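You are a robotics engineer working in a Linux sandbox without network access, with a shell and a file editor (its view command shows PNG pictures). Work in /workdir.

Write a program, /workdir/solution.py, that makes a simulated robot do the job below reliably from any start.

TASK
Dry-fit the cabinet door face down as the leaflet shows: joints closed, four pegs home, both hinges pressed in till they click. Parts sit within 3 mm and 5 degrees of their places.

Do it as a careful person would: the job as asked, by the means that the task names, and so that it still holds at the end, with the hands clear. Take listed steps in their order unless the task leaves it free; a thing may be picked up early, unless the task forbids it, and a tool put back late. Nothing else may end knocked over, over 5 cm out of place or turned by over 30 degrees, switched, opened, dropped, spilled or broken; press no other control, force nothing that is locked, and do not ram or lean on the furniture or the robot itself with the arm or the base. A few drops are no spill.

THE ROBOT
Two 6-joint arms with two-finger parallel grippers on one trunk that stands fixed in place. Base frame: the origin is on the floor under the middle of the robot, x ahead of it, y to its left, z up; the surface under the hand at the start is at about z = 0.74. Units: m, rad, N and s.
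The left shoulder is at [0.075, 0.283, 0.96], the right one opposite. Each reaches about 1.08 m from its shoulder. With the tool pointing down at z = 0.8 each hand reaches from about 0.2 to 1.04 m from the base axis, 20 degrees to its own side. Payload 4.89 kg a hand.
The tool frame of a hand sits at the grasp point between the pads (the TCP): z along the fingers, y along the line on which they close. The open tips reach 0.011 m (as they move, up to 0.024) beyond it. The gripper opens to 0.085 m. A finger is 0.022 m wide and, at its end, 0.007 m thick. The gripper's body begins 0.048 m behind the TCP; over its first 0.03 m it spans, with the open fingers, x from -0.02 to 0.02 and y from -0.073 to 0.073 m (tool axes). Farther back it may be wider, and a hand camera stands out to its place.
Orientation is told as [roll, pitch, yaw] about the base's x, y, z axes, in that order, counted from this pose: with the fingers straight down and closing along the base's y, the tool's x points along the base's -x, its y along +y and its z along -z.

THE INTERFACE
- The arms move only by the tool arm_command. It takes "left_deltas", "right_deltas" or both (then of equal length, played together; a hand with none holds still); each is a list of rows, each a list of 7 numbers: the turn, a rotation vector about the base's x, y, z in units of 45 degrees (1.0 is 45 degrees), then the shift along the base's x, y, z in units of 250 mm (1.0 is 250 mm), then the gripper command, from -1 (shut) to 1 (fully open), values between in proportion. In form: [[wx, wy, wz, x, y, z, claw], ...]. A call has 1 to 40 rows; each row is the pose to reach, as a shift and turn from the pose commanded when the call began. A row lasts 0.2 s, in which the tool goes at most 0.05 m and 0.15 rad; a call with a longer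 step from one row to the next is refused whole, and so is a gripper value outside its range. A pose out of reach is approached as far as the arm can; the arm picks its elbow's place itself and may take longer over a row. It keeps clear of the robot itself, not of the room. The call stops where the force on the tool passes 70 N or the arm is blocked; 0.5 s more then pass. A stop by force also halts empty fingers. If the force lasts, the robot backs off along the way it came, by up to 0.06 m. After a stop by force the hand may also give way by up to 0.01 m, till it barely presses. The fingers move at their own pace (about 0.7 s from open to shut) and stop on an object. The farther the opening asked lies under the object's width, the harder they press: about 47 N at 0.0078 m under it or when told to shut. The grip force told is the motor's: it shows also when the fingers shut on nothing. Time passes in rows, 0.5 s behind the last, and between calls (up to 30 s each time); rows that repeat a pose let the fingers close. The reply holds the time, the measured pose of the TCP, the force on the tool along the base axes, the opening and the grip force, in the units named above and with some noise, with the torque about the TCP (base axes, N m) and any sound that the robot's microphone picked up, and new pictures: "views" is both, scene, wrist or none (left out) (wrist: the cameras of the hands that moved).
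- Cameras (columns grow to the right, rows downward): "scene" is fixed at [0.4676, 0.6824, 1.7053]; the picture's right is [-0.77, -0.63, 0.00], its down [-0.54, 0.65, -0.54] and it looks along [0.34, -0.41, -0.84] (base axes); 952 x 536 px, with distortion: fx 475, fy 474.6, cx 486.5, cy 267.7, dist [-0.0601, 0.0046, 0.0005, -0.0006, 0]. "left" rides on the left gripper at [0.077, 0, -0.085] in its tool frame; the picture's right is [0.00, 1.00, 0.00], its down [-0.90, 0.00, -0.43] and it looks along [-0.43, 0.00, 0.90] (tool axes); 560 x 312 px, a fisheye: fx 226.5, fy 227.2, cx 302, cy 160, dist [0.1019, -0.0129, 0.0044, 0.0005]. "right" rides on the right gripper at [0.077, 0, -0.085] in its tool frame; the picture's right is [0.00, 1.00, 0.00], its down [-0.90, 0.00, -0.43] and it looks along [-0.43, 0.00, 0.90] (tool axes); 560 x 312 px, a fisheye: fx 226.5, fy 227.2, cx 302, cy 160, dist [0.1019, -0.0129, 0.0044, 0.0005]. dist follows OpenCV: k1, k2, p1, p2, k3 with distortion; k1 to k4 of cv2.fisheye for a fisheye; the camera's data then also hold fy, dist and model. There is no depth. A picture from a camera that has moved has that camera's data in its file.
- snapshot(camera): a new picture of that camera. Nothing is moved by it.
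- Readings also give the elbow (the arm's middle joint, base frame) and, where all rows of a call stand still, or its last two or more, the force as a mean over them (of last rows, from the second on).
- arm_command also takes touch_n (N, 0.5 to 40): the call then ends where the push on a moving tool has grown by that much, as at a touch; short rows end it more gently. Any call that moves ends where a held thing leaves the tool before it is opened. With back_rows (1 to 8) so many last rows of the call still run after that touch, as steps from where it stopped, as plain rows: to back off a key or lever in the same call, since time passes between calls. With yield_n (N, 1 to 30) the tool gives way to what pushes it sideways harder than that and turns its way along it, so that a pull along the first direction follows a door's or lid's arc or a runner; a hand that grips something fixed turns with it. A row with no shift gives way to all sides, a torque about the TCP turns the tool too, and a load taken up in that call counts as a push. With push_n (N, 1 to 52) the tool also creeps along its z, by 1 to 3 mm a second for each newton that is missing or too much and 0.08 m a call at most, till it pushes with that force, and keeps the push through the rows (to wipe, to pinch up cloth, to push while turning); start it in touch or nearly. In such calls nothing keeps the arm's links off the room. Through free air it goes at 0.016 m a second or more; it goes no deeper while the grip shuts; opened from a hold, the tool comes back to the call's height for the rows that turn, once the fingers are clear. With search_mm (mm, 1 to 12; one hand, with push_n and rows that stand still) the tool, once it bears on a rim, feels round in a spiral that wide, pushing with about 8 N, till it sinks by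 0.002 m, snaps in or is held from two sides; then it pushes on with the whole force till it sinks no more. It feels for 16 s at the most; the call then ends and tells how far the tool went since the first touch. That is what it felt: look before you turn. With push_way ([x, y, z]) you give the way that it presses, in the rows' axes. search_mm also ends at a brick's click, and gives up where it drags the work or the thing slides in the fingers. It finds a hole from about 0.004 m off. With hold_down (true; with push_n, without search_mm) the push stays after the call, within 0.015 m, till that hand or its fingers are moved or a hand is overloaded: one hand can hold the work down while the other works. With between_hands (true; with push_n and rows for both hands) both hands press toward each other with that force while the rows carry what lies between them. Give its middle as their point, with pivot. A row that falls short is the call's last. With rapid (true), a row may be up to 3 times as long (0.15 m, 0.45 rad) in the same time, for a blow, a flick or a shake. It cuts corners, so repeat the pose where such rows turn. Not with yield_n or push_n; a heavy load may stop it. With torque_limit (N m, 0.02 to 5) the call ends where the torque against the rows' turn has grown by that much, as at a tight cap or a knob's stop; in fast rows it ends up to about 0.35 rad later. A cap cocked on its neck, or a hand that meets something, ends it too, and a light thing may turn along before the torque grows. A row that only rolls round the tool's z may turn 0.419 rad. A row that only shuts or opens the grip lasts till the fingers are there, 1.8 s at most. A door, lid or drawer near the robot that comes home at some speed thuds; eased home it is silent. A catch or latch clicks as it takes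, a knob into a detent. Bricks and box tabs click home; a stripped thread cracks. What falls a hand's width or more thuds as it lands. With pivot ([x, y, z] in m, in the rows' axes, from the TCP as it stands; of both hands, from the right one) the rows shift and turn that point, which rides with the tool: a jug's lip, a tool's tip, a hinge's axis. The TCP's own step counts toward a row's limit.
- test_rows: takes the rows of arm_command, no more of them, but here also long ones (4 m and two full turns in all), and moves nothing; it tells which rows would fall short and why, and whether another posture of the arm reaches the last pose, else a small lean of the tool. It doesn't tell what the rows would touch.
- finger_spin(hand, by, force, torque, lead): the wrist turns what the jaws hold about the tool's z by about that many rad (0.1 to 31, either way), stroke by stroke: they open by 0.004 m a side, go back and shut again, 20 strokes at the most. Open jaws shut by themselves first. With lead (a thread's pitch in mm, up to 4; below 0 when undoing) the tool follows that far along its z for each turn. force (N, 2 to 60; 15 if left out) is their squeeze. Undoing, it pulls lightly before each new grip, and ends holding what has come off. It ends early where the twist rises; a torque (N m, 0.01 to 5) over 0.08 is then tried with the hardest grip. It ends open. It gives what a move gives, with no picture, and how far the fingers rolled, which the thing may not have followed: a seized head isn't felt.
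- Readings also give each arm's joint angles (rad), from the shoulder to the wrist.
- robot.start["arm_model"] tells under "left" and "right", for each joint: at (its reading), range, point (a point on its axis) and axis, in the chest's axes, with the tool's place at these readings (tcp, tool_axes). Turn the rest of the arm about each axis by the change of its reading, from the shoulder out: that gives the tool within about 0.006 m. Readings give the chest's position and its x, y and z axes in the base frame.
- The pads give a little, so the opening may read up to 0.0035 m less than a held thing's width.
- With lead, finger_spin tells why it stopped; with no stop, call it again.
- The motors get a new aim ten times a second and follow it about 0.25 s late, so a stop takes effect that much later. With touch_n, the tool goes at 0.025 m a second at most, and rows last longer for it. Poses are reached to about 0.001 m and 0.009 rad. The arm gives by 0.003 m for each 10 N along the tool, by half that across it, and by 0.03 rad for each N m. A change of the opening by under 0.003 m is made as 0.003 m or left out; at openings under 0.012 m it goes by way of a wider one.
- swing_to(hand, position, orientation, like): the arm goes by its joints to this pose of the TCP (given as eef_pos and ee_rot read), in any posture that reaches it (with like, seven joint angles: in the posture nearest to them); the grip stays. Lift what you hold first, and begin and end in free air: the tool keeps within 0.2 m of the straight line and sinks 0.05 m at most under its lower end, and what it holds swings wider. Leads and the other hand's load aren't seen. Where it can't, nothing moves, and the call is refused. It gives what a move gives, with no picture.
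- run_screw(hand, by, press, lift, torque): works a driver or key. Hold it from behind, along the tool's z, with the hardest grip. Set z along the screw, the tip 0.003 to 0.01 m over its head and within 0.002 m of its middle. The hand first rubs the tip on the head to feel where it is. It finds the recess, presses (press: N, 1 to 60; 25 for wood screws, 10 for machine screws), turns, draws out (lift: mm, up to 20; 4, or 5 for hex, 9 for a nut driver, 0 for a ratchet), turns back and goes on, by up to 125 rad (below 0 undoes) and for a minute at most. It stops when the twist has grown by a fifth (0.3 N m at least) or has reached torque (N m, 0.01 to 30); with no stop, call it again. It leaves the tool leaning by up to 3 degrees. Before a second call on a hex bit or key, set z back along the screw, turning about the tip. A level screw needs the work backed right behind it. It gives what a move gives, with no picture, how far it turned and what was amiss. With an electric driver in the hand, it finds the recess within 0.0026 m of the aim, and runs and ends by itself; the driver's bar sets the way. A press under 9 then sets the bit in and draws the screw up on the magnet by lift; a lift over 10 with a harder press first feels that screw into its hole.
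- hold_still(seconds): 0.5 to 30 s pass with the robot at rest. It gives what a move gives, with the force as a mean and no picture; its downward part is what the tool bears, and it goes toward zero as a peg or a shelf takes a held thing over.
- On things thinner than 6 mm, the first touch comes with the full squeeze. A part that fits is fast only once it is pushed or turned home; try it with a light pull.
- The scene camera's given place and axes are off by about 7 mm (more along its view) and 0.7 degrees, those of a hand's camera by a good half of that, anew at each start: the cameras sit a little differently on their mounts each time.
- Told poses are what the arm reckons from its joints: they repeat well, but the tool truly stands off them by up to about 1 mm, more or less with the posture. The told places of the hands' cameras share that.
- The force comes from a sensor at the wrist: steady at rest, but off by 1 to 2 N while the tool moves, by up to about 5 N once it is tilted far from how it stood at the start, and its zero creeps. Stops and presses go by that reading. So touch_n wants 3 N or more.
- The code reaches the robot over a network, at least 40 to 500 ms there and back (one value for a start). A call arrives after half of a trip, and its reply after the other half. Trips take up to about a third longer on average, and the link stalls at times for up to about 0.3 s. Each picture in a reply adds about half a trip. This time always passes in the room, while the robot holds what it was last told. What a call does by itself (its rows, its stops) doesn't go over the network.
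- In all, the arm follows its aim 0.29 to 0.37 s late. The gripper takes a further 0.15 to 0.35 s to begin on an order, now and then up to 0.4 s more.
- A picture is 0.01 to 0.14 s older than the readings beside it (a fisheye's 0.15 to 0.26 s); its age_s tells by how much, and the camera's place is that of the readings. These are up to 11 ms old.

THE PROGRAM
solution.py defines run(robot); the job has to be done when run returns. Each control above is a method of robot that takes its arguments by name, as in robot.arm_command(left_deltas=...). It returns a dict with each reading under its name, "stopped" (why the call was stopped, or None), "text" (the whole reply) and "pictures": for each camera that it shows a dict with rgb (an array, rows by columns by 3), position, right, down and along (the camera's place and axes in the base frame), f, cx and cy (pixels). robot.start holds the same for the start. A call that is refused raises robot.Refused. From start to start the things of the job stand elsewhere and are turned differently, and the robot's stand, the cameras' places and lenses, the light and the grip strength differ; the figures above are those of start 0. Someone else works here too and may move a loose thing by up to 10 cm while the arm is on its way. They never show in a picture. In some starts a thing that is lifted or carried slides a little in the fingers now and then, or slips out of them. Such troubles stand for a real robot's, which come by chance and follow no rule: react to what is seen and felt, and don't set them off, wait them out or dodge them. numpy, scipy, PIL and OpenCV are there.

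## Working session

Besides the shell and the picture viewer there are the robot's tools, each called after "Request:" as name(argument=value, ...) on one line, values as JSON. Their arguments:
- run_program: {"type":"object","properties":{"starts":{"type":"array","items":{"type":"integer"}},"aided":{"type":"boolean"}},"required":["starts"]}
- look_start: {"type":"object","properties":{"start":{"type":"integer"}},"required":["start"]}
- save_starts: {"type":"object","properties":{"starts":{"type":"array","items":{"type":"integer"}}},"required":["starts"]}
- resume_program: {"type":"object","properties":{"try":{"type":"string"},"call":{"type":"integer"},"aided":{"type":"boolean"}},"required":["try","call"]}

Start 0 reads:
clock: 0.0
left_eef_pos: [0.5789, 0.342, 1.0341]
left_ee_rot: [0.0, -0.002, 0.0]
left_contact_force: [0.0, 0.0, 0.0]
left_torque: [0.0, 0.0, 0.0]
left_width: 0.0853
left_finger_force: 0.1
left_joint angles: [-0.11, 0.072, 0.0, 1.778, 1.85, 1.571, -0.11]
left_elbow: [0.0911, 0.4159, 1.3841]
right_eef_pos: [0.6244, -0.2939, 1.0709]
right_ee_rot: [0.0, 0.0, -0.002]
right_contact_force: [0.0, 0.0, 0.0]
right_torque: [0.0, 0.0, 0.0]
right_width: 0.0853
right_finger_force: 0.0
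right_joint angles: [-0.014, 0.182, 0.0, 1.557, 1.737, 1.571, -0.012]
right_elbow: [0.1361, -0.4141, 1.378]
chest position: [0.0, -0.0, 0.96]
chest axes: [[1.0, -0.0004, 0.0], [0.0004, 1.0, 0.0], [0.0, 0.0, 1.0]]
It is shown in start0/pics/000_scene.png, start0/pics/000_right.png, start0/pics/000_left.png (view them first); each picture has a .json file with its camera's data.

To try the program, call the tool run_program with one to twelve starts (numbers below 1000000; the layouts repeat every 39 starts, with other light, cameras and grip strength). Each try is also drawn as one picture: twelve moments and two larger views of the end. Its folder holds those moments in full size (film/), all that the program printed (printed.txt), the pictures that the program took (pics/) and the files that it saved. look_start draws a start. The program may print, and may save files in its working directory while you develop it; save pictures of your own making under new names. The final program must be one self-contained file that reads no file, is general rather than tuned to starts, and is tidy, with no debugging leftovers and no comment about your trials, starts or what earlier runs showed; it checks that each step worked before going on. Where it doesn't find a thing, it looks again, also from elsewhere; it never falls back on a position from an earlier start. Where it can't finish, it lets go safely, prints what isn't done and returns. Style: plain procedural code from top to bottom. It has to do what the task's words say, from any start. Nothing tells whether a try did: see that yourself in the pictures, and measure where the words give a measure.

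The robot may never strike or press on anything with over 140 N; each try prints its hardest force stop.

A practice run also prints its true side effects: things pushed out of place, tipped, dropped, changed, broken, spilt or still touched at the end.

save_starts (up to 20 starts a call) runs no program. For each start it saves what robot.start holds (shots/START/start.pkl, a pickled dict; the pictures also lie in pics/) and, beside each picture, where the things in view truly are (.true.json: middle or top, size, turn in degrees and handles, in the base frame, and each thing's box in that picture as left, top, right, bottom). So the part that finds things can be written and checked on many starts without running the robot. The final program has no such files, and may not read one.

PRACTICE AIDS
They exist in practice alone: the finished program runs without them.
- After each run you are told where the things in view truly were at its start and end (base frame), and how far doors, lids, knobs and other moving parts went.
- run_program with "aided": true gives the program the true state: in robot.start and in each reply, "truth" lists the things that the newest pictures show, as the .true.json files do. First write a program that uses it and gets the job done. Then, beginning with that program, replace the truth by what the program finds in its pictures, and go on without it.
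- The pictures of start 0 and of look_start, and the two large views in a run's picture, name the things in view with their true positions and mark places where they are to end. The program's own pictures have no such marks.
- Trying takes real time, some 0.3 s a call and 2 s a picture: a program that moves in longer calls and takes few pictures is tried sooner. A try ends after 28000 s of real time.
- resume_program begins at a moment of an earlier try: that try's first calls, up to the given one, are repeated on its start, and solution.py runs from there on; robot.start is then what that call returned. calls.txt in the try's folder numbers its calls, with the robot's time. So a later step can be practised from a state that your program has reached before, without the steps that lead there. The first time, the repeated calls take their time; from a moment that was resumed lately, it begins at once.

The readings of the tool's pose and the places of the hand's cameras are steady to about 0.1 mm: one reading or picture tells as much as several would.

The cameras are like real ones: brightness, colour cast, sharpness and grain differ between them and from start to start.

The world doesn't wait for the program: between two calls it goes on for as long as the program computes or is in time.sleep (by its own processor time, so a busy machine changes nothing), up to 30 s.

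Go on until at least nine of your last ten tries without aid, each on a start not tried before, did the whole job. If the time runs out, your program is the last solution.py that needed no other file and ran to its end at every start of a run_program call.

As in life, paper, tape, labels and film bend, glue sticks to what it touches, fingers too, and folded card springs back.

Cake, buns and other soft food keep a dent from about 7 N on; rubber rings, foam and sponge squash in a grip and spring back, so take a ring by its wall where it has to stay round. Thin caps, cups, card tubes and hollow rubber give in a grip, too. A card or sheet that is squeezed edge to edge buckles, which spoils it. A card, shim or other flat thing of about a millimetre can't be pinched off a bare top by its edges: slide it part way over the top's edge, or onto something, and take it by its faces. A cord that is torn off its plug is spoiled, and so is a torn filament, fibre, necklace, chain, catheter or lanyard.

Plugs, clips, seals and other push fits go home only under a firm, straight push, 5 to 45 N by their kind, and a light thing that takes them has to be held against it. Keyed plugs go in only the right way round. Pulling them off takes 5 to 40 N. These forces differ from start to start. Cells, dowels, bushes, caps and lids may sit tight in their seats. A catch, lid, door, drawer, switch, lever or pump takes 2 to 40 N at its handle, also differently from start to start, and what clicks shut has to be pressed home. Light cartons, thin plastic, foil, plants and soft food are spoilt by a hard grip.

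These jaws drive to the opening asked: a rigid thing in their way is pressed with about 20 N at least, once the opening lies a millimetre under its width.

```bash
cd /workdir; ls -laR . | head -100; cat start0/pics/*.json
```

```text
.:
total 16
drwxr-xr-x  4 agent agent 4096 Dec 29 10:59 .
drwxr-xr-x 22 root  root  4096 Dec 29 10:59 ..
drwxr-xr-x  2 agent agent 4096 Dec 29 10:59 pics
drwxr-xr-x  3 agent agent 4096 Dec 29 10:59 start0

./pics:
total 8
drwxr-xr-x 2 agent agent 4096 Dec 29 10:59 .
drwxr-xr-x 4 agent agent 4096 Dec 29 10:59 ..

./start0:
total 12
drwxr-xr-x 3 agent agent 4096 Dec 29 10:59 .
drwxr-xr-x 4 agent agent 4096 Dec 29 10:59 ..
drwxr-xr-x 2 agent agent 4096 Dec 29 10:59 pics

./start0/pics:
total 1204
drwxr-xr-x 2 agent agent   4096 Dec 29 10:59 .
drwxr-xr-x 3 agent agent   4096 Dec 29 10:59 ..
-rw-r--r-- 1 agent agent    270 Jan  1  1970 000_left.json
-rw-r--r-- 1 agent agent 234094 Jan  1  1970 000_left.png
-rw-r--r-- 1 agent agent    273 Jan  1  1970 000_right.json
-rw-r--r-- 1 agent agent 206855 Jan  1  1970 000_right.png
-rw-r--r-- 1 agent agent    278 Jan  1  1970 000_scene.json
-rw-r--r-- 1 agent agent 764103 Jan  1  1970 000_scene.png
{"position": [0.5015, 0.3425, 1.1192], "right": [0.0014, 1.0, -0.0005], "down": [0.9014, -0.001, 0.433], "along": [0.433, -0.0011, -0.9014], "f": 226.5, "cx": 302.0, "cy": 160.0, "fy": 227.2, "dist": [0.1019, -0.0129, 0.0044, 0.0005], "model": "fisheye", "age_s": 0.223}{"position": [0.5483, -0.2937, 1.1554], "right": [0.0024, 1.0, -0.0004], "down": [0.9021, -0.002, 0.4317], "along": [0.4317, -0.0014, -0.9021], "f": 226.5, "cx": 302.0, "cy": 160.0, "fy": 227.2, "dist": [0.1019, -0.0129, 0.0044, 0.0005], "model": "fisheye", "age_s": 0.196}{"position": [0.4676, 0.6824, 1.7053], "right": [-0.7728, -0.6347, 0.0],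 "down": [-0.5361, 0.6527, -0.5352], "along": [0.3397, -0.4136, -0.8447], "f": 475.0, "cx": 486.5, "cy": 267.7, "fy": 474.6, "dist": [-0.0601, 0.0046, 0.0005, -0.0006, 0], "model": "radial", "age_s": 0.122}
```

View /workdir/start0/pics/000_scene.png

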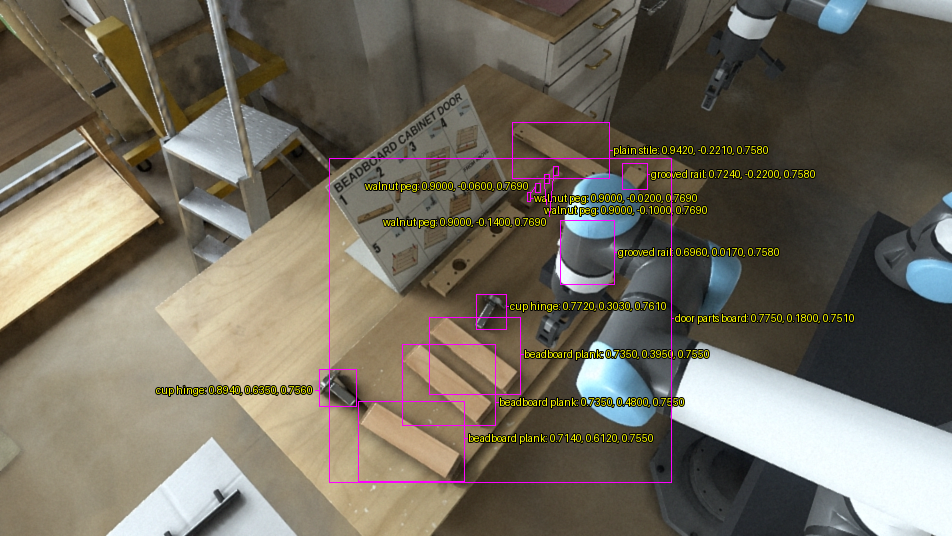

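View /workdir/start0/pics/000_right.png

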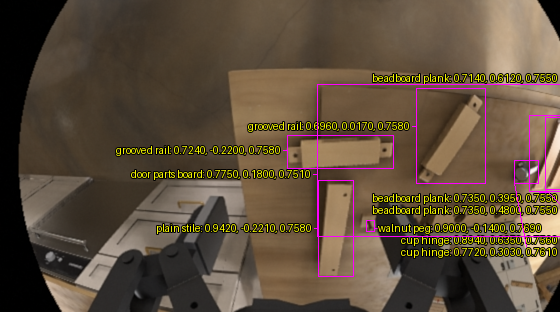

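View /workdir/start0/pics/000_left.png

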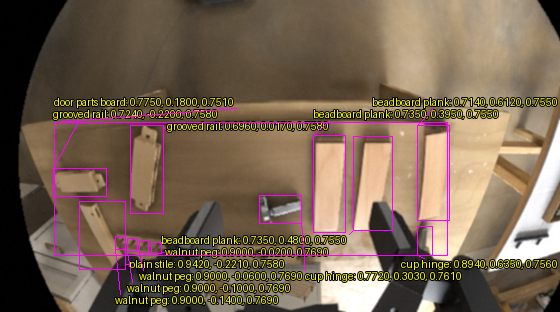

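Request:
save_starts(starts=[0,1,2,3,4,5,6,7,8,9,10,11,12,13,14,15,16,17,18,19])

```text
shots/0: start.pkl, pics/000_scene.true.json, pics/000_right.true.json, pics/000_left.true.json
shots/1: start.pkl, pics/000_scene.true.json, pics/000_right.true.json, pics/000_left.true.json
shots/2: start.pkl, pics/000_scene.true.json, pics/000_right.true.json, pics/000_left.true.json
shots/3: start.pkl, pics/000_scene.true.json, pics/000_right.true.json, pics/000_left.true.json
shots/4: start.pkl, pics/000_scene.true.json, pics/000_right.true.json, pics/000_left.true.json
shots/5: start.pkl, pics/000_scene.true.json, pics/000_right.true.json, pics/000_left.true.json
shots/6: start.pkl, pics/000_scene.true.json, pics/000_right.true.json, pics/000_left.true.json
shots/7: start.pkl, pics/000_scene.true.json, pics/000_right.true.json, pics/000_left.true.json
shots/8: start.pkl, pics/000_scene.true.json, pics/000_right.true.json, pics/000_left.true.json
shots/9: start.pkl, pics/000_scene.true.json, pics/000_right.true.json, pics/000_left.true.json
shots/10: start.pkl, pics/000_scene.true.json, pics/000_right.true.json, pics/000_left.true.json
shots/11: start.pkl, pics/000_scene.true.json, pics/000_right.true.json, pics/000_left.true.json
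shots/12: start.pkl, pics/000_scene.true.json, pics/000_right.true.json, pics/000_left.true.json
shots/13: start.pkl, pics/000_scene.true.json, pics/000_right.true.json, pics/000_left.true.json
shots/14: start.pkl, pics/000_scene.true.json, pics/000_right.true.json, pics/000_left.true.json
shots/15: start.pkl, pics/000_scene.true.json, pics/000_right.true.json, pics/000_left.true.json
shots/16: start.pkl, pics/000_scene.true.json, pics/000_right.true.json, pics/000_left.true.json
shots/17: start.pkl, pics/000_scene.true.json, pics/000_right.true.json, pics/000_left.true.json
shots/18: start.pkl, pics/000_scene.true.json, pics/000_right.true.json, pics/000_left.true.json
shots/19: start.pkl, pics/000_scene.true.json, pics/000_right.true.json, pics/000_left.true.json
```

```bash
cd /workdir; ls -R shots | head -40; nproc; free -g; python3 -c "import cv2,scipy,numpy;print(cv2.__version__,scipy.__version__,numpy.__version__)"; pip list 2>/dev/null
```

```text
shots:
0
1
10
11
12
13
14
15
16
17
18
19
2
3
4
5
6
7
8
9

shots/0:
pics
start.pkl

shots/0/pics:
000_left.json
000_left.png
000_left.true.json
000_right.json
000_right.png
000_right.true.json
000_scene.json
000_scene.png
000_scene.true.json

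shots/1:
pics
start.pkl
2
               total        used        free      shared  buff/cache   available
Mem:               3           0           3           0           0           3
Swap:              0           0           0
4.12.0 1.16.1 2.3.5
```

```bash
cd /workdir; cat shots/0/pics/000_scene.true.json; echo; python3 -c "
import pickle
d=pickle.load(open('shots/0/start.pkl','rb'))
for k,v in d.items():
    if k=='pictures':
        for c,p in v.items(): print(c,{a:(b if a!='rgb' else b.shape) for a,b in p.items()})
    else: print(k,v)
"
```

```text
{"time_s": 0.0, "things": [{"name": "plain stile", "centre": [0.942, -0.221, 0.758], "size": [0.3, 0.05, 0.019], "yaw": 178.0, "tilt": 0, "foot_top_z": [0.749, 0.768], "box": [512, 122, 609, 178]}, {"name": "grooved rail", "centre": [0.696, 0.017, 0.758], "size": [0.05, 0.208, 0.019], "yaw": 64.0, "tilt": 0, "foot_top_z": [0.749, 0.768], "box": [560, 220, 614, 284]}, {"name": "grooved rail", "centre": [0.724, -0.22, 0.758], "size": [0.05, 0.208, 0.019], "yaw": 4.0, "tilt": 0, "foot_top_z": [0.749, 0.768], "box": [622, 163, 647, 189]}, {"name": "beadboard plank", "centre": [0.735, 0.395, 0.755], "size": [0.214, 0.05, 0.012], "yaw": 0.0, "tilt": 0, "foot_top_z": [0.749, 0.761], "box": [429, 317, 520, 394]}, {"name": "beadboard plank", "centre": [0.735, 0.48, 0.755], "size": [0.214, 0.05, 0.012], "yaw": 0.0, "tilt": 0, "foot_top_z": [0.749, 0.761], "box": [402, 344, 495, 425]}, {"name": "beadboard plank", "centre": [0.714, 0.612, 0.755], "size": [0.214, 0.05, 0.012], "yaw": -170.0, "tilt": 0, "foot_top_z": [0.749, 0.761], "box": [358, 401, 464, 481]}, {"name": "walnut peg", "centre": [0.9, -0.02, 0.769], "size": [0.008, 0.008, 0.04], "yaw": -90.0, "tilt": 0, "foot_top_z": [0.749, 0.789], "box": [527, 192, 530, 201]},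 {"name": "walnut peg", "centre": [0.9, -0.06, 0.769], "size": [0.008, 0.008, 0.04], "yaw": -90.0, "tilt": 0, "foot_top_z": [0.749, 0.789], "box": [535, 183, 540, 192]}, {"name": "walnut peg", "centre": [0.9, -0.1, 0.769], "size": [0.008, 0.008, 0.04], "yaw": -90.0, "tilt": 0, "foot_top_z": [0.749, 0.789], "box": [544, 174, 549, 183]}, {"name": "walnut peg", "centre": [0.9, -0.14, 0.769], "size": [0.008, 0.008, 0.04], "yaw": -90.0, "tilt": 0, "foot_top_z": [0.749, 0.789], "box": [553, 166, 558, 175]}, {"name": "cup hinge", "centre": [0.894, 0.635, 0.756], "size": [0.062, 0.037, 0.078], "yaw": -89.0, "tilt": 107, "foot_top_z": [0.72, 0.791], "box": [319, 369, 356, 406]}, {"name": "cup hinge", "centre": [0.772, 0.303, 0.761], "size": [0.062, 0.037, 0.078], "yaw": -171.0, "tilt": 104, "foot_top_z": [0.733, 0.788], "box": [476, 294, 506, 329]}, {"name": "door parts board", "centre": [0.775, 0.18, 0.751], "size": [0.88, 0.35, 0.023], "yaw": -90.0, "tilt": 0, "foot_top_z": [0.74, 0.763], "box": [329, 158, 671, 482]}]}
stopped None
text clock: 0.0
left_eef_pos: [0.5789, 0.342, 1.0341]
left_ee_rot: [0.0, -0.002, 0.0]
left_contact_force: [0.0, 0.0, 0.0]
left_torque: [0.0, 0.0, 0.0]
left_width: 0.0853
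left_finger_force: 0.1
left_joint angles: [-0.11, 0.072, 0.0, 1.778, 1.85, 1.571, -0.11]
left_elbow: [0.0911, 0.4159, 1.3841]
right_eef_pos: [0.6244, -0.2939, 1.0709]
right_ee_rot: [0.0, 0.0, -0.002]
right_contact_force: [0.0, 0.0, 0.0]
right_torque: [0.0, 0.0, 0.0]
right_width: 0.0853
right_finger_force: 0.0
right_joint angles: [-0.014, 0.182, 0.0, 1.557, 1.737, 1.571, -0.012]
right_elbow: [0.1361, -0.4141, 1.378]
chest position: [0.0, -0.0, 0.96]
chest axes: [[1.0, -0.0004, 0.0], [0.0004, 1.0, 0.0], [0.0, 0.0, 1.0]]
clock 0.0
left_eef_pos [0.5789, 0.342, 1.0341]
left_ee_rot [0.0, -0.002, 0.0]
left_contact_force [0.0, 0.0, 0.0]
left_torque [0.0, 0.0, 0.0]
left_width 0.0853
left_finger_force 0.1
left_joint angles [-0.11, 0.072, 0.0, 1.778, 1.85, 1.571, -0.11]
left_elbow [0.0911, 0.4159, 1.3841]
right_eef_pos [0.6244, -0.2939, 1.0709]
right_ee_rot [0.0, 0.0, -0.002]
right_contact_force [0.0, 0.0, 0.0]
right_torque [0.0, 0.0, 0.0]
right_width 0.0853
right_finger_force 0.0
right_joint angles [-0.014, 0.182, 0.0, 1.557, 1.737, 1.571, -0.012]
right_elbow [0.1361, -0.4141, 1.378]
chest position [0.0, -0.0, 0.96]
chest axes [[1.0, -0.0004, 0.0], [0.0004, 1.0, 0.0], [0.0, 0.0, 1.0]]
scene {'position': array([0.4676, 0.6824, 1.7053]), 'right': array([-0.7728, -0.6347,  0.    ]), 'down': array([-0.5361,  0.6527, -0.5352]), 'along': array([ 0.3397, -0.4136, -0.8447]), 'f': 475.0, 'cx': 486.5, 'cy': 267.7, 'fy': 474.6, 'dist': array([-0.0601,  0.0046,  0.0005, -0.0006,  0.    ]), 'model': 'radial', 'age_s': 0.122, 'rgb': (536, 952, 3)}
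right {'position': array([ 0.5483, -0.2937,  1.1554]), 'right': array([ 2.4e-03,  1.0e+00, -4.0e-04]), 'down': array([ 0.9021, -0.002 ,  0.4317]), 'along': array([ 0.4317, -0.0014, -0.9021]), 'f': 226.5, 'cx': 302.0, 'cy': 160.0, 'fy': 227.2, 'dist': array([ 0.1019, -0.0129,  0.0044,  0.0005]), 'model': 'fisheye', 'age_s': 0.196, 'rgb': (312, 560, 3)}
left {'position': array([0.5015, 0.3425, 1.1192]), 'right': array([ 1.4e-03,  1.0e+00, -5.0e-04]), 'down': array([ 0.9014, -0.001 ,  0.433 ]), 'along': array([ 0.433 , -0.0011, -0.9014]), 'f': 226.5, 'cx': 302.0, 'cy': 160.0, 'fy': 227.2, 'dist': array([ 0.1019, -0.0129,  0.0044,  0.0005]), 'model': 'fisheye', 'age_s': 0.223, 'rgb': (312, 560, 3)}
arm_model {'left': {'at': [-0.10996, 0.07069, 0.0, 1.77867, 1.85022, 1.57062, -0.1103], 'range': [[-2.96706, 2.96706], [-1.65806, 1.95477], [0.0, 0.0], [0.03491, 2.86234], [-1.15192, 4.76475], [-2.96706, 2.96706], [-3.05433, 3.05433]], 'point': [[0.06, 0.42, 0.0], [0.0751, 0.2828, 0.0], [0.0751, 0.2828, 0.0], [0.0906, 0.4163, 0.4239], [0.4652, 0.4577, 0.3162], [0.4792, 0.3314, 0.3162], [0.5786, 0.3424, 0.2162]], 'axis': [[0.0, 0.0, -1.0], [-0.1097, 0.994, 0.0], [0.0, 0.0, 0.0], [-0.1097, 0.994, 0.0], [0.1097, -0.994, 0.0], [0.994, 0.1097, 0.0009], [-0.0009, 0.0001, 1.0]], 'slides': [False, False, False, False, False, False, False], 'tcp': [0.5788, 0.3424, 0.0742], 'tool_axes': [[-1.0, 0.0004, -0.0009], [0.0004, 1.0, -0.0001], [0.0009, -0.0001, -1.0]]}, 'right': {'at': [-0.01379, 0.18082, 0.0, 1.55648, 1.73678, 1.57045, -0.01257], 'range': [[-2.96706, 2.96706], [-1.65806, 1.95477], [0.0, 0.0], [0.03491, 2.86234], [-1.15192, 4.76475], [-2.96706, 2.96706], [-3.05433, 3.05433]], 'point': [[0.06, -0.42, 0.0], [0.0619, -0.282, 0.0], [0.0619, -0.282, 0.0], [0.1365, -0.4141, 0.4181], [0.5231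, -0.4194, 0.3531], [0.5248, -0.2924, 0.3531], [0.6248, -0.2938, 0.253]], 'axis': [[0.0, 0.0, 1.0], [0.0139, 0.9999, 0.0], [0.0, 0.0, 0.0], [0.0139, 0.9999, 0.0], [-0.0139, -0.9999, 0.0], [-0.9999, 0.0139, 0.0007], [-0.0007, 0.0004, -1.0]], 'slides': [False, False, False, False, False, False, False], 'tcp': [0.6247, -0.2937, 0.111], 'tool_axes': [[-1.0, 0.0013, 0.0007], [0.0013, 1.0, 0.0004], [-0.0007, 0.0004, -1.0]]}}
```

View /workdir/shots/0/pics/000_scene.png

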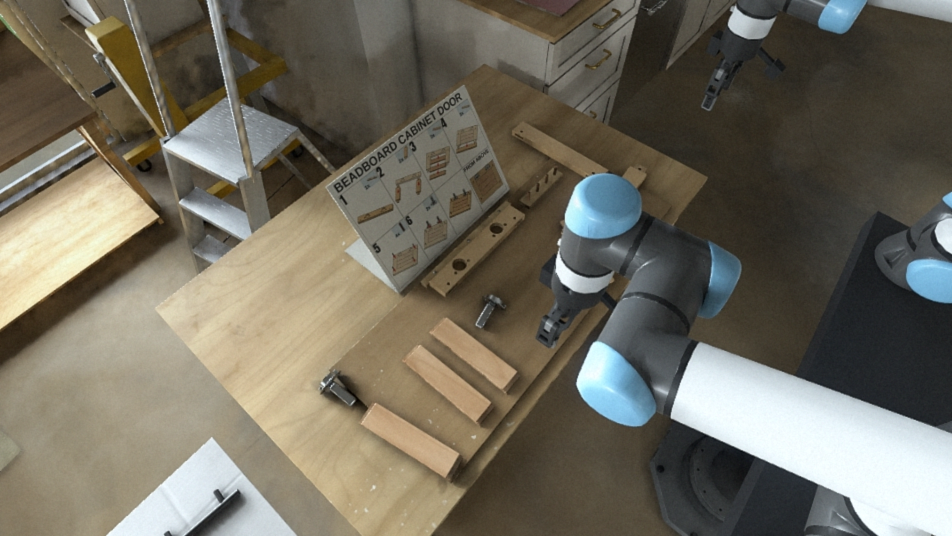

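Request:
save_starts(starts=[20,21,22,23,24,25,26,27,28,29,30,31,32,33,34,35,36,37,38])

```text
shots/20: start.pkl, pics/000_scene.true.json, pics/000_right.true.json, pics/000_left.true.json
shots/21: start.pkl, pics/000_scene.true.json, pics/000_right.true.json, pics/000_left.true.json
shots/22: start.pkl, pics/000_scene.true.json, pics/000_right.true.json, pics/000_left.true.json
shots/23: start.pkl, pics/000_scene.true.json, pics/000_right.true.json, pics/000_left.true.json
shots/24: start.pkl, pics/000_scene.true.json, pics/000_right.true.json, pics/000_left.true.json
shots/25: start.pkl, pics/000_scene.true.json, pics/000_right.true.json, pics/000_left.true.json
shots/26: start.pkl, pics/000_scene.true.json, pics/000_right.true.json, pics/000_left.true.json
shots/27: start.pkl, pics/000_scene.true.json, pics/000_right.true.json, pics/000_left.true.json
shots/28: start.pkl, pics/000_scene.true.json, pics/000_right.true.json, pics/000_left.true.json
shots/29: start.pkl, pics/000_scene.true.json, pics/000_right.true.json, pics/000_left.true.json
shots/30: start.pkl, pics/000_scene.true.json, pics/000_right.true.json, pics/000_left.true.json
shots/31: start.pkl, pics/000_scene.true.json, pics/000_right.true.json, pics/000_left.true.json
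shots/32: start.pkl, pics/000_scene.true.json, pics/000_right.true.json, pics/000_left.true.json
shots/33: start.pkl, pics/000_scene.true.json, pics/000_right.true.json, pics/000_left.true.json
shots/34: start.pkl, pics/000_scene.true.json, pics/000_right.true.json, pics/000_left.true.json
shots/35: start.pkl, pics/000_scene.true.json, pics/000_right.true.json, pics/000_left.true.json
shots/36: start.pkl, pics/000_scene.true.json, pics/000_right.true.json, pics/000_left.true.json
shots/37: start.pkl, pics/000_scene.true.json, pics/000_right.true.json, pics/000_left.true.json
shots/38: start.pkl, pics/000_scene.true.json, pics/000_right.true.json, pics/000_left.true.json
```

```bash
cd /workdir; python3 -c "
import json,glob
for s in range(39):
    seen={}
    for c in ['scene','left','right']:
        d=json.load(open(f'shots/{s}/pics/000_{c}.true.json'))
        for t in d['things']:
            seen[(t['name'],tuple(t['centre']))]=t
    print('--',s, json.load(open(f'shots/{s}/pics/000_scene.json'))['position'])
    if s<8:
      for k,t in sorted(seen.items()):
        print('  ',t['name'],t['centre'],t['size'],t['yaw'],t['tilt'],{a:b for a,b in t.items() if a not in ('name','centre','size','yaw','tilt','box')})
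    else:
      print([ (t['centre'],t['yaw'],t['size']) for k,t in seen.items() if 'board' in k[0] and 'door' in k[0]], len(seen))
"
python3 -c "
import cv2,numpy as np
for k in range(0,36,6):
    ims=[cv2.imread(f'/workdir/shots/{s}/pics/000_scene.png') for s in range(k,k+6)]
    cv2.imwrite(f'/tmp/m{k}.png',np.vstack([np.hstack(ims[i:i+2]) for i in (0,2,4)]))
"
```

```text
-- 0 [0.4676, 0.6824, 1.7053]
   beadboard plank [0.714, 0.612, 0.755] [0.214, 0.05, 0.012] -170.0 0 {'foot_top_z': [0.749, 0.761]}
   beadboard plank [0.735, 0.395, 0.755] [0.214, 0.05, 0.012] 0.0 0 {'foot_top_z': [0.749, 0.761]}
   beadboard plank [0.735, 0.48, 0.755] [0.214, 0.05, 0.012] 0.0 0 {'foot_top_z': [0.749, 0.761]}
   cup hinge [0.772, 0.303, 0.761] [0.062, 0.037, 0.078] -171.0 104 {'foot_top_z': [0.733, 0.788]}
   cup hinge [0.894, 0.635, 0.756] [0.062, 0.037, 0.078] -89.0 107 {'foot_top_z': [0.72, 0.791]}
   door parts board [0.775, 0.18, 0.751] [0.88, 0.35, 0.023] -90.0 0 {'foot_top_z': [0.74, 0.763]}
   grooved rail [0.696, 0.017, 0.758] [0.05, 0.208, 0.019] 64.0 0 {'foot_top_z': [0.749, 0.768]}
   grooved rail [0.724, -0.22, 0.758] [0.05, 0.208, 0.019] 4.0 0 {'foot_top_z': [0.749, 0.768]}
   plain stile [0.942, -0.221, 0.758] [0.3, 0.05, 0.019] 178.0 0 {'foot_top_z': [0.749, 0.768]}
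   walnut peg [0.9, -0.14, 0.769] [0.008, 0.008, 0.04] -90.0 0 {'foot_top_z': [0.749, 0.789]}
   walnut peg [0.9, -0.1, 0.769] [0.008, 0.008, 0.04] -90.0 0 {'foot_top_z': [0.749, 0.789]}
   walnut peg [0.9, -0.06, 0.769] [0.008, 0.008, 0.04] -90.0 0 {'foot_top_z': [0.749, 0.789]}
   walnut peg [0.9, -0.02, 0.769] [0.008, 0.008, 0.04] -90.0 0 {'foot_top_z': [0.749, 0.789]}
-- 1 [0.4992, 0.7525, 1.6194]
   beadboard plank [0.696, 0.26, 0.755] [0.214, 0.05, 0.012] 80.0 0 {'foot_top_z': [0.749, 0.761]}
   beadboard plank [0.735, 0.43, 0.755] [0.214, 0.05, 0.012] 0.0 0 {'foot_top_z': [0.749, 0.761]}
   beadboard plank [0.769, 0.553, 0.755] [0.214, 0.05, 0.012] -176.0 0 {'foot_top_z': [0.749, 0.761]}
   cup hinge [0.814, 0.154, 0.761] [0.062, 0.037, 0.078] 101.0 104 {'foot_top_z': [0.733, 0.788]}
   cup hinge [0.905, 0.348, 0.761] [0.062, 0.037, 0.078] -140.0 104 {'foot_top_z': [0.733, 0.788]}
   door parts board [0.775, 0.13, 0.751] [0.88, 0.35, 0.023] -90.0 0 {'foot_top_z': [0.74, 0.763]}
   grooved rail [0.735, -0.17, 0.758] [0.05, 0.208, 0.019] 90.0 0 {'foot_top_z': [0.749, 0.768]}
   grooved rail [0.756, -0.004, 0.758] [0.05, 0.208, 0.019] 23.0 0 {'foot_top_z': [0.749, 0.768]}
   plain stile [0.852, -0.287, 0.758] [0.3, 0.05, 0.019] -14.0 0 {'foot_top_z': [0.749, 0.768]}
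   walnut peg [0.9, -0.19, 0.769] [0.008, 0.008, 0.04] -90.0 0 {'foot_top_z': [0.749, 0.789]}
   walnut peg [0.9, -0.15, 0.769] [0.008, 0.008, 0.04] -90.0 0 {'foot_top_z': [0.749, 0.789]}
   walnut peg [0.9, -0.11, 0.769] [0.008, 0.008, 0.04] -90.0 0 {'foot_top_z': [0.749, 0.789]}
   walnut peg [0.9, -0.07, 0.769] [0.008, 0.008, 0.04] -90.0 0 {'foot_top_z': [0.749, 0.789]}
-- 2 [0.4974, -0.4777, 1.7254]
   beadboard plank [0.735, 0.345, 0.755] [0.214, 0.05, 0.012] 0.0 0 {'foot_top_z': [0.749, 0.761]}
   beadboard plank [0.735, 0.43, 0.755] [0.214, 0.05, 0.012] 0.0 0 {'foot_top_z': [0.749, 0.761]}
   beadboard plank [0.735, 0.515, 0.755] [0.214, 0.05, 0.012] 0.0 0 {'foot_top_z': [0.749, 0.761]}
   cup hinge [0.753, 0.266, 0.761] [0.062, 0.037, 0.078] 113.0 104 {'foot_top_z': [0.733, 0.788]}
   cup hinge [0.953, 0.52, 0.757] [0.062, 0.037, 0.078] 78.0 112 {'foot_top_z': [0.725, 0.788]}
   door parts board [0.775, 0.13, 0.751] [0.88, 0.35, 0.023] -90.0 0 {'foot_top_z': [0.74, 0.763]}
   grooved rail [0.735, -0.17, 0.758] [0.05, 0.208, 0.019] 90.0 0 {'foot_top_z': [0.749, 0.768]}
   grooved rail [0.766, 0.001, 0.758] [0.05, 0.208, 0.019] 150.0 0 {'foot_top_z': [0.749, 0.768]}
   hinge stile [0.9, 0.13, 0.758] [0.3, 0.05, 0.019] -90.0 0 {'foot_top_z': [0.749, 0.768]}
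   plain stile [0.724, -0.313, 0.758] [0.3, 0.05, 0.019] 160.0 7 {'foot_top_z': [0.74, 0.777]}
   walnut peg [0.9, -0.19, 0.769] [0.008, 0.008, 0.04] -90.0 0 {'foot_top_z': [0.749, 0.789]}
   walnut peg [0.9, -0.15, 0.769] [0.008, 0.008, 0.04] -90.0 0 {'foot_top_z': [0.749, 0.789]}
   walnut peg [0.9, -0.11, 0.769] [0.008, 0.008, 0.04] -90.0 0 {'foot_top_z': [0.749, 0.789]}
   walnut peg [0.9, -0.07, 0.769] [0.008, 0.008, 0.04] -90.0 0 {'foot_top_z': [0.749, 0.789]}
-- 3 [0.4795, 0.915, 1.3855]
   beadboard plank [0.735, 0.345, 0.755] [0.214, 0.05, 0.012] 0.0 0 {'foot_top_z': [0.749, 0.761]}
   beadboard plank [0.735, 0.43, 0.755] [0.214, 0.05, 0.012] 0.0 0 {'foot_top_z': [0.749, 0.761]}
   beadboard plank [0.735, 0.515, 0.755] [0.214, 0.05, 0.012] 0.0 0 {'foot_top_z': [0.749, 0.761]}
   cup hinge [0.817, 0.244, 0.761] [0.062, 0.037, 0.078] -24.0 104 {'foot_top_z': [0.733, 0.788]}
   cup hinge [0.91, 0.518, 0.761] [0.062, 0.037, 0.078] 171.0 104 {'foot_top_z': [0.733, 0.788]}
   door parts board [0.775, 0.13, 0.751] [0.88, 0.35, 0.023] -90.0 0 {'foot_top_z': [0.74, 0.763]}
   grooved rail [0.715, -0.053, 0.758] [0.05, 0.208, 0.019] -70.0 0 {'foot_top_z': [0.749, 0.768]}
   grooved rail [0.743, -0.163, 0.758] [0.05, 0.208, 0.019] -84.0 0 {'foot_top_z': [0.749, 0.768]}
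   hinge stile [0.9, 0.13, 0.758] [0.3, 0.05, 0.019] -90.0 0 {'foot_top_z': [0.749, 0.768]}
   plain stile [0.846, -0.237, 0.758] [0.3, 0.05, 0.019] 180.0 0 {'foot_top_z': [0.749, 0.768]}
   walnut peg [0.9, -0.19, 0.769] [0.008, 0.008, 0.04] -90.0 0 {'foot_top_z': [0.749, 0.789]}
   walnut peg [0.9, -0.15, 0.769] [0.008, 0.008, 0.04] -90.0 0 {'foot_top_z': [0.749, 0.789]}
   walnut peg [0.9, -0.11, 0.769] [0.008, 0.008, 0.04] -90.0 0 {'foot_top_z': [0.749, 0.789]}
   walnut peg [0.9, -0.07, 0.769] [0.008, 0.008, 0.04] -90.0 0 {'foot_top_z': [0.749, 0.789]}
-- 4 [-0.0068, 1.5175, 1.7915]
   beadboard plank [0.715, 0.501, 0.755] [0.214, 0.05, 0.012] 20.0 0 {'foot_top_z': [0.749, 0.761]}
   beadboard plank [0.72, 0.66, 0.755] [0.214, 0.05, 0.012] 167.0 0 {'foot_top_z': [0.749, 0.761]}
   beadboard plank [0.828, 0.19, 0.755] [0.214, 0.05, 0.012] -93.0 0 {'foot_top_z': [0.749, 0.761]}
   cup hinge [0.713, 0.347, 0.761] [0.062, 0.037, 0.078] -41.0 104 {'foot_top_z': [0.733, 0.788]}
   cup hinge [0.81, 0.363, 0.761] [0.062, 0.037, 0.078] 88.0 104 {'foot_top_z': [0.733, 0.788]}
   door parts board [0.775, 0.23, 0.751] [0.88, 0.35, 0.023] -90.0 0 {'foot_top_z': [0.74, 0.763]}
   grooved rail [0.634, 0.188, 0.758] [0.05, 0.208, 0.019] 161.0 0 {'foot_top_z': [0.749, 0.768]}
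   grooved rail [0.735, -0.07, 0.758] [0.05, 0.208, 0.019] 90.0 0 {'foot_top_z': [0.749, 0.768]}
   plain stile [0.759, -0.161, 0.758] [0.3, 0.05, 0.019] 173.0 0 {'foot_top_z': [0.749, 0.768]}
   walnut peg [0.9, -0.09, 0.769] [0.008, 0.008, 0.04] -90.0 0 {'foot_top_z': [0.749, 0.789]}
   walnut peg [0.9, -0.05, 0.769] [0.008, 0.008, 0.04] -90.0 0 {'foot_top_z': [0.749, 0.789]}
   walnut peg [0.9, -0.01, 0.769] [0.008, 0.008, 0.04] -90.0 0 {'foot_top_z': [0.749, 0.789]}
   walnut peg [0.9, 0.03, 0.769] [0.008, 0.008, 0.04] -90.0 0 {'foot_top_z': [0.749, 0.789]}
-- 5 [0.2719, -0.2597, 1.6897]
   beadboard plank [0.735, 0.395, 0.755] [0.214, 0.05, 0.012] 0.0 0 {'foot_top_z': [0.749, 0.761]}
   beadboard plank [0.735, 0.48, 0.755] [0.214, 0.05, 0.012] 0.0 0 {'foot_top_z': [0.749, 0.761]}
   beadboard plank [0.797, 0.632, 0.754] [0.214, 0.05, 0.012] -77.0 4 {'foot_top_z': [0.74, 0.769]}
   cup hinge [0.824, 0.174, 0.761] [0.062, 0.037, 0.078] 66.0 104 {'foot_top_z': [0.733, 0.788]}
   cup hinge [0.946, 0.457, 0.757] [0.062, 0.037, 0.078] 50.0 111 {'foot_top_z': [0.725, 0.788]}
   door parts board [0.775, 0.18, 0.751] [0.88, 0.35, 0.023] -90.0 0 {'foot_top_z': [0.74, 0.763]}
   grooved rail [0.69, 0.037, 0.758] [0.05, 0.208, 0.019] -15.0 0 {'foot_top_z': [0.749, 0.768]}
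   grooved rail [0.735, -0.12, 0.758] [0.05, 0.208, 0.019] 90.0 0 {'foot_top_z': [0.749, 0.768]}
   hinge stile [0.9, 0.18, 0.758] [0.3, 0.05, 0.019] -90.0 0 {'foot_top_z': [0.749, 0.768]}
   plain stile [0.775, -0.205, 0.758] [0.3, 0.05, 0.019] 0.0 0 {'foot_top_z': [0.749, 0.768]}
   walnut peg [0.9, -0.14, 0.769] [0.008, 0.008, 0.04] -90.0 0 {'foot_top_z': [0.749, 0.789]}
   walnut peg [0.9, -0.1, 0.769] [0.008, 0.008, 0.04] -90.0 0 {'foot_top_z': [0.749, 0.789]}
   walnut peg [0.9, -0.06, 0.769] [0.008, 0.008, 0.04] -90.0 0 {'foot_top_z': [0.749, 0.789]}
   walnut peg [0.9, -0.02, 0.769] [0.008, 0.008, 0.04] -90.0 0 {'foot_top_z': [0.749, 0.789]}
-- 6 [0.2311, 0.8569, 1.4034]
   beadboard plank [0.733, 0.27, 0.755] [0.214, 0.05, 0.012] -179.0 0 {'foot_top_z': [0.749, 0.761]}
   beadboard plank [0.733, 0.578, 0.755] [0.214, 0.05, 0.012] -114.0 4 {'foot_top_z': [0.74, 0.769]}
   beadboard plank [0.743, 0.388, 0.755] [0.214, 0.05, 0.012] 14.0 0 {'foot_top_z': [0.749, 0.761]}
   cup hinge [0.934, 0.393, 0.757] [0.062, 0.037, 0.078] -73.0 98 {'foot_top_z': [0.733, 0.78]}
   cup hinge [0.969, 0.51, 0.757] [0.062, 0.037, 0.078] 114.0 112 {'foot_top_z': [0.725, 0.788]}
   door parts board [0.775, 0.13, 0.751] [0.88, 0.35, 0.023] -90.0 0 {'foot_top_z': [0.74, 0.763]}
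   grooved rail [0.659, -0.002, 0.758] [0.05, 0.208, 0.019] -141.0 0 {'foot_top_z': [0.749, 0.768]}
   grooved rail [0.735, -0.17, 0.758] [0.05, 0.208, 0.019] 90.0 0 {'foot_top_z': [0.749, 0.768]}
   plain stile [0.858, -0.28, 0.758] [0.3, 0.05, 0.019] 171.0 0 {'foot_top_z': [0.749, 0.768]}
   walnut peg [0.9, -0.19, 0.769] [0.008, 0.008, 0.04] -90.0 0 {'foot_top_z': [0.749, 0.789]}
   walnut peg [0.9, -0.15, 0.769] [0.008, 0.008, 0.04] -90.0 0 {'foot_top_z': [0.749, 0.789]}
   walnut peg [0.9, -0.11, 0.769] [0.008, 0.008, 0.04] -90.0 0 {'foot_top_z': [0.749, 0.789]}
   walnut peg [0.9, -0.07, 0.769] [0.008, 0.008, 0.04] -90.0 0 {'foot_top_z': [0.749, 0.789]}
-- 7 [0.2657, -0.4938, 1.9756]
   beadboard plank [0.728, 0.251, 0.755] [0.214, 0.05, 0.012] 35.0 0 {'foot_top_z': [0.749, 0.761]}
   beadboard plank [0.735, 0.43, 0.755] [0.214, 0.05, 0.012] 0.0 0 {'foot_top_z': [0.749, 0.761]}
   beadboard plank [0.735, 0.515, 0.755] [0.214, 0.05, 0.012] 0.0 0 {'foot_top_z': [0.749, 0.761]}
   cabinet door leaflet [1.065, 0.13, 0.873] [0.42, 0.193, 0.265] -90.0 0 {'foot_top_z': [0.74, 1.005]}
   cup hinge [0.907, 0.515, 0.761] [0.062, 0.037, 0.078] 38.0 104 {'foot_top_z': [0.733, 0.788]}
   cup hinge [0.963, 0.422, 0.756] [0.062, 0.037, 0.078] 175.0 107 {'foot_top_z': [0.72, 0.793]}
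   door parts board [0.775, 0.13, 0.751] [0.88, 0.35, 0.023] -90.0 0 {'foot_top_z': [0.74, 0.763]}
   grooved rail [0.69, -0.046, 0.758] [0.05, 0.208, 0.019] 60.0 0 {'foot_top_z': [0.749, 0.768]}
   grooved rail [0.735, -0.17, 0.758] [0.05, 0.208, 0.019] 90.0 0 {'foot_top_z': [0.749, 0.768]}
   hinge stile [0.9, 0.13, 0.758] [0.3, 0.05, 0.019] -90.0 0 {'foot_top_z': [0.749, 0.768]}
   plain stile [0.77, -0.282, 0.758] [0.3, 0.05, 0.019] -178.0 0 {'foot_top_z': [0.749, 0.768]}
   walnut peg [0.9, -0.19, 0.769] [0.008, 0.008, 0.04] -90.0 0 {'foot_top_z': [0.749, 0.789]}
   walnut peg [0.9, -0.15, 0.769] [0.008, 0.008, 0.04] -90.0 0 {'foot_top_z': [0.749, 0.789]}
   walnut peg [0.9, -0.11, 0.769] [0.008, 0.008, 0.04] -90.0 0 {'foot_top_z': [0.749, 0.789]}
   walnut peg [0.9, -0.07, 0.769] [0.008, 0.008, 0.04] -90.0 0 {'foot_top_z': [0.749, 0.789]}
-- 8 [0.4372, 0.8813, 1.4767]
[([0.775, 0.13, 0.751], -90.0, [0.88, 0.35, 0.023])] 14
-- 9 [0.5021, 0.6821, 1.7011]
[([0.775, 0.13, 0.751], -90.0, [0.88, 0.35, 0.023])] 13
-- 10 [0.4202, 0.6658, 1.5426]
[([0.775, 0.08, 0.751], -90.0, [0.88, 0.35, 0.023])] 13
-- 11 [0.4109, 0.6088, 1.6526]
[([0.775, 0.13, 0.751], -90.0, [0.88, 0.35, 0.023])] 13
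-- 12 [0.2308, 0.8787, 1.8812]
[([0.775, 0.18, 0.751], -90.0, [0.88, 0.35, 0.023])] 13
-- 13 [0.2707, 1.0683, 1.6816]
[([0.825, 0.03, 0.751], -90.0, [0.88, 0.35, 0.023])] 13
-- 14 [0.2053, -0.8087, 2.21]
[([0.775, 0.18, 0.751], -90.0, [0.88, 0.35, 0.023])] 13
-- 15 [0.2576, 0.9216, 1.4262]
[([0.775, 0.18, 0.751], -90.0, [0.88, 0.35, 0.023])] 13
-- 16 [0.5303, -0.316, 1.7378]
[([0.775, 0.18, 0.751], -90.0, [0.88, 0.35, 0.023])] 14
-- 17 [0.2442, 1.1663, 1.6919]
[([0.775, 0.18, 0.751], -90.0, [0.88, 0.35, 0.023])] 14
-- 18 [0.3497, 0.874, 1.3943]
[([0.775, 0.13, 0.751], -90.0, [0.88, 0.35, 0.023])] 13
-- 19 [0.3499, -0.3707, 1.7168]
[([0.775, 0.08, 0.751], -90.0, [0.88, 0.35, 0.023])] 14
-- 20 [0.4223, 0.7216, 1.7104]
[([0.775, 0.18, 0.751], -90.0, [0.88, 0.35, 0.023])] 13
-- 21 [0.4654, 0.6584, 1.7246]
[([0.775, 0.13, 0.751], -90.0, [0.88, 0.35, 0.023])] 13
-- 22 [0.5231, -0.3936, 1.6921]
[([0.775, 0.13, 0.751], -90.0, [0.88, 0.35, 0.023])] 13
-- 23 [0.1169, 1.126, 1.6056]
[([0.775, 0.13, 0.751], -90.0, [0.88, 0.35, 0.023])] 14
-- 24 [0.1159, 1.0741, 1.7445]
[([0.775, 0.18, 0.751], -90.0, [0.88, 0.35, 0.023])] 14
-- 25 [0.4711, 0.8606, 1.5269]
[([0.775, 0.08, 0.751], -90.0, [0.88, 0.35, 0.023])] 13
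-- 26 [-0.0392, 1.2961, 1.9051]
[([0.775, 0.08, 0.751], -90.0, [0.88, 0.35, 0.023])] 13
-- 27 [0.5329, 0.9074, 1.4363]
[([0.775, 0.13, 0.751], -90.0, [0.88, 0.35, 0.023])] 14
-- 28 [0.3084, -0.3071, 1.7431]
[([0.775, 0.13, 0.751], -90.0, [0.88, 0.35, 0.023])] 15
-- 29 [0.3724, 0.7774, 1.5989]
[([0.775, 0.18, 0.751], -90.0, [0.88, 0.35, 0.023])] 13
-- 30 [0.0101, 1.1323, 1.5603]
[([0.775, 0.23, 0.751], -90.0, [0.88, 0.35, 0.023])] 13
-- 31 [0.3578, -0.6856, 1.9372]
[([0.775, 0.13, 0.751], -90.0, [0.88, 0.35, 0.023])] 14
-- 32 [0.3932, 0.9072, 1.4264]
[([0.775, 0.13, 0.751], -90.0, [0.88, 0.35, 0.023])] 14
-- 33 [0.3275, 0.8309, 1.4572]
[([0.775, 0.13, 0.751], -90.0, [0.88, 0.35, 0.023])] 14
-- 34 [0.4441, -0.4074, 1.7303]
[([0.775, 0.13, 0.751], -90.0, [0.88, 0.35, 0.023])] 14
-- 35 [0.4659, -0.4551, 1.7125]
[([0.775, 0.08, 0.751], -90.0, [0.88, 0.35, 0.023])] 13
-- 36 [0.1757, -0.9613, 2.108]
[([0.825, 0.03, 0.751], -90.0, [0.88, 0.35, 0.023])] 14
-- 37 [0.1123, 1.164, 1.6103]
[([0.775, 0.13, 0.751], -90.0, [0.88, 0.35, 0.023])] 14
-- 38 [0.2442, 0.8299, 1.5069]
[([0.775, 0.13, 0.751], -90.0, [0.88, 0.35, 0.023])] 13
```

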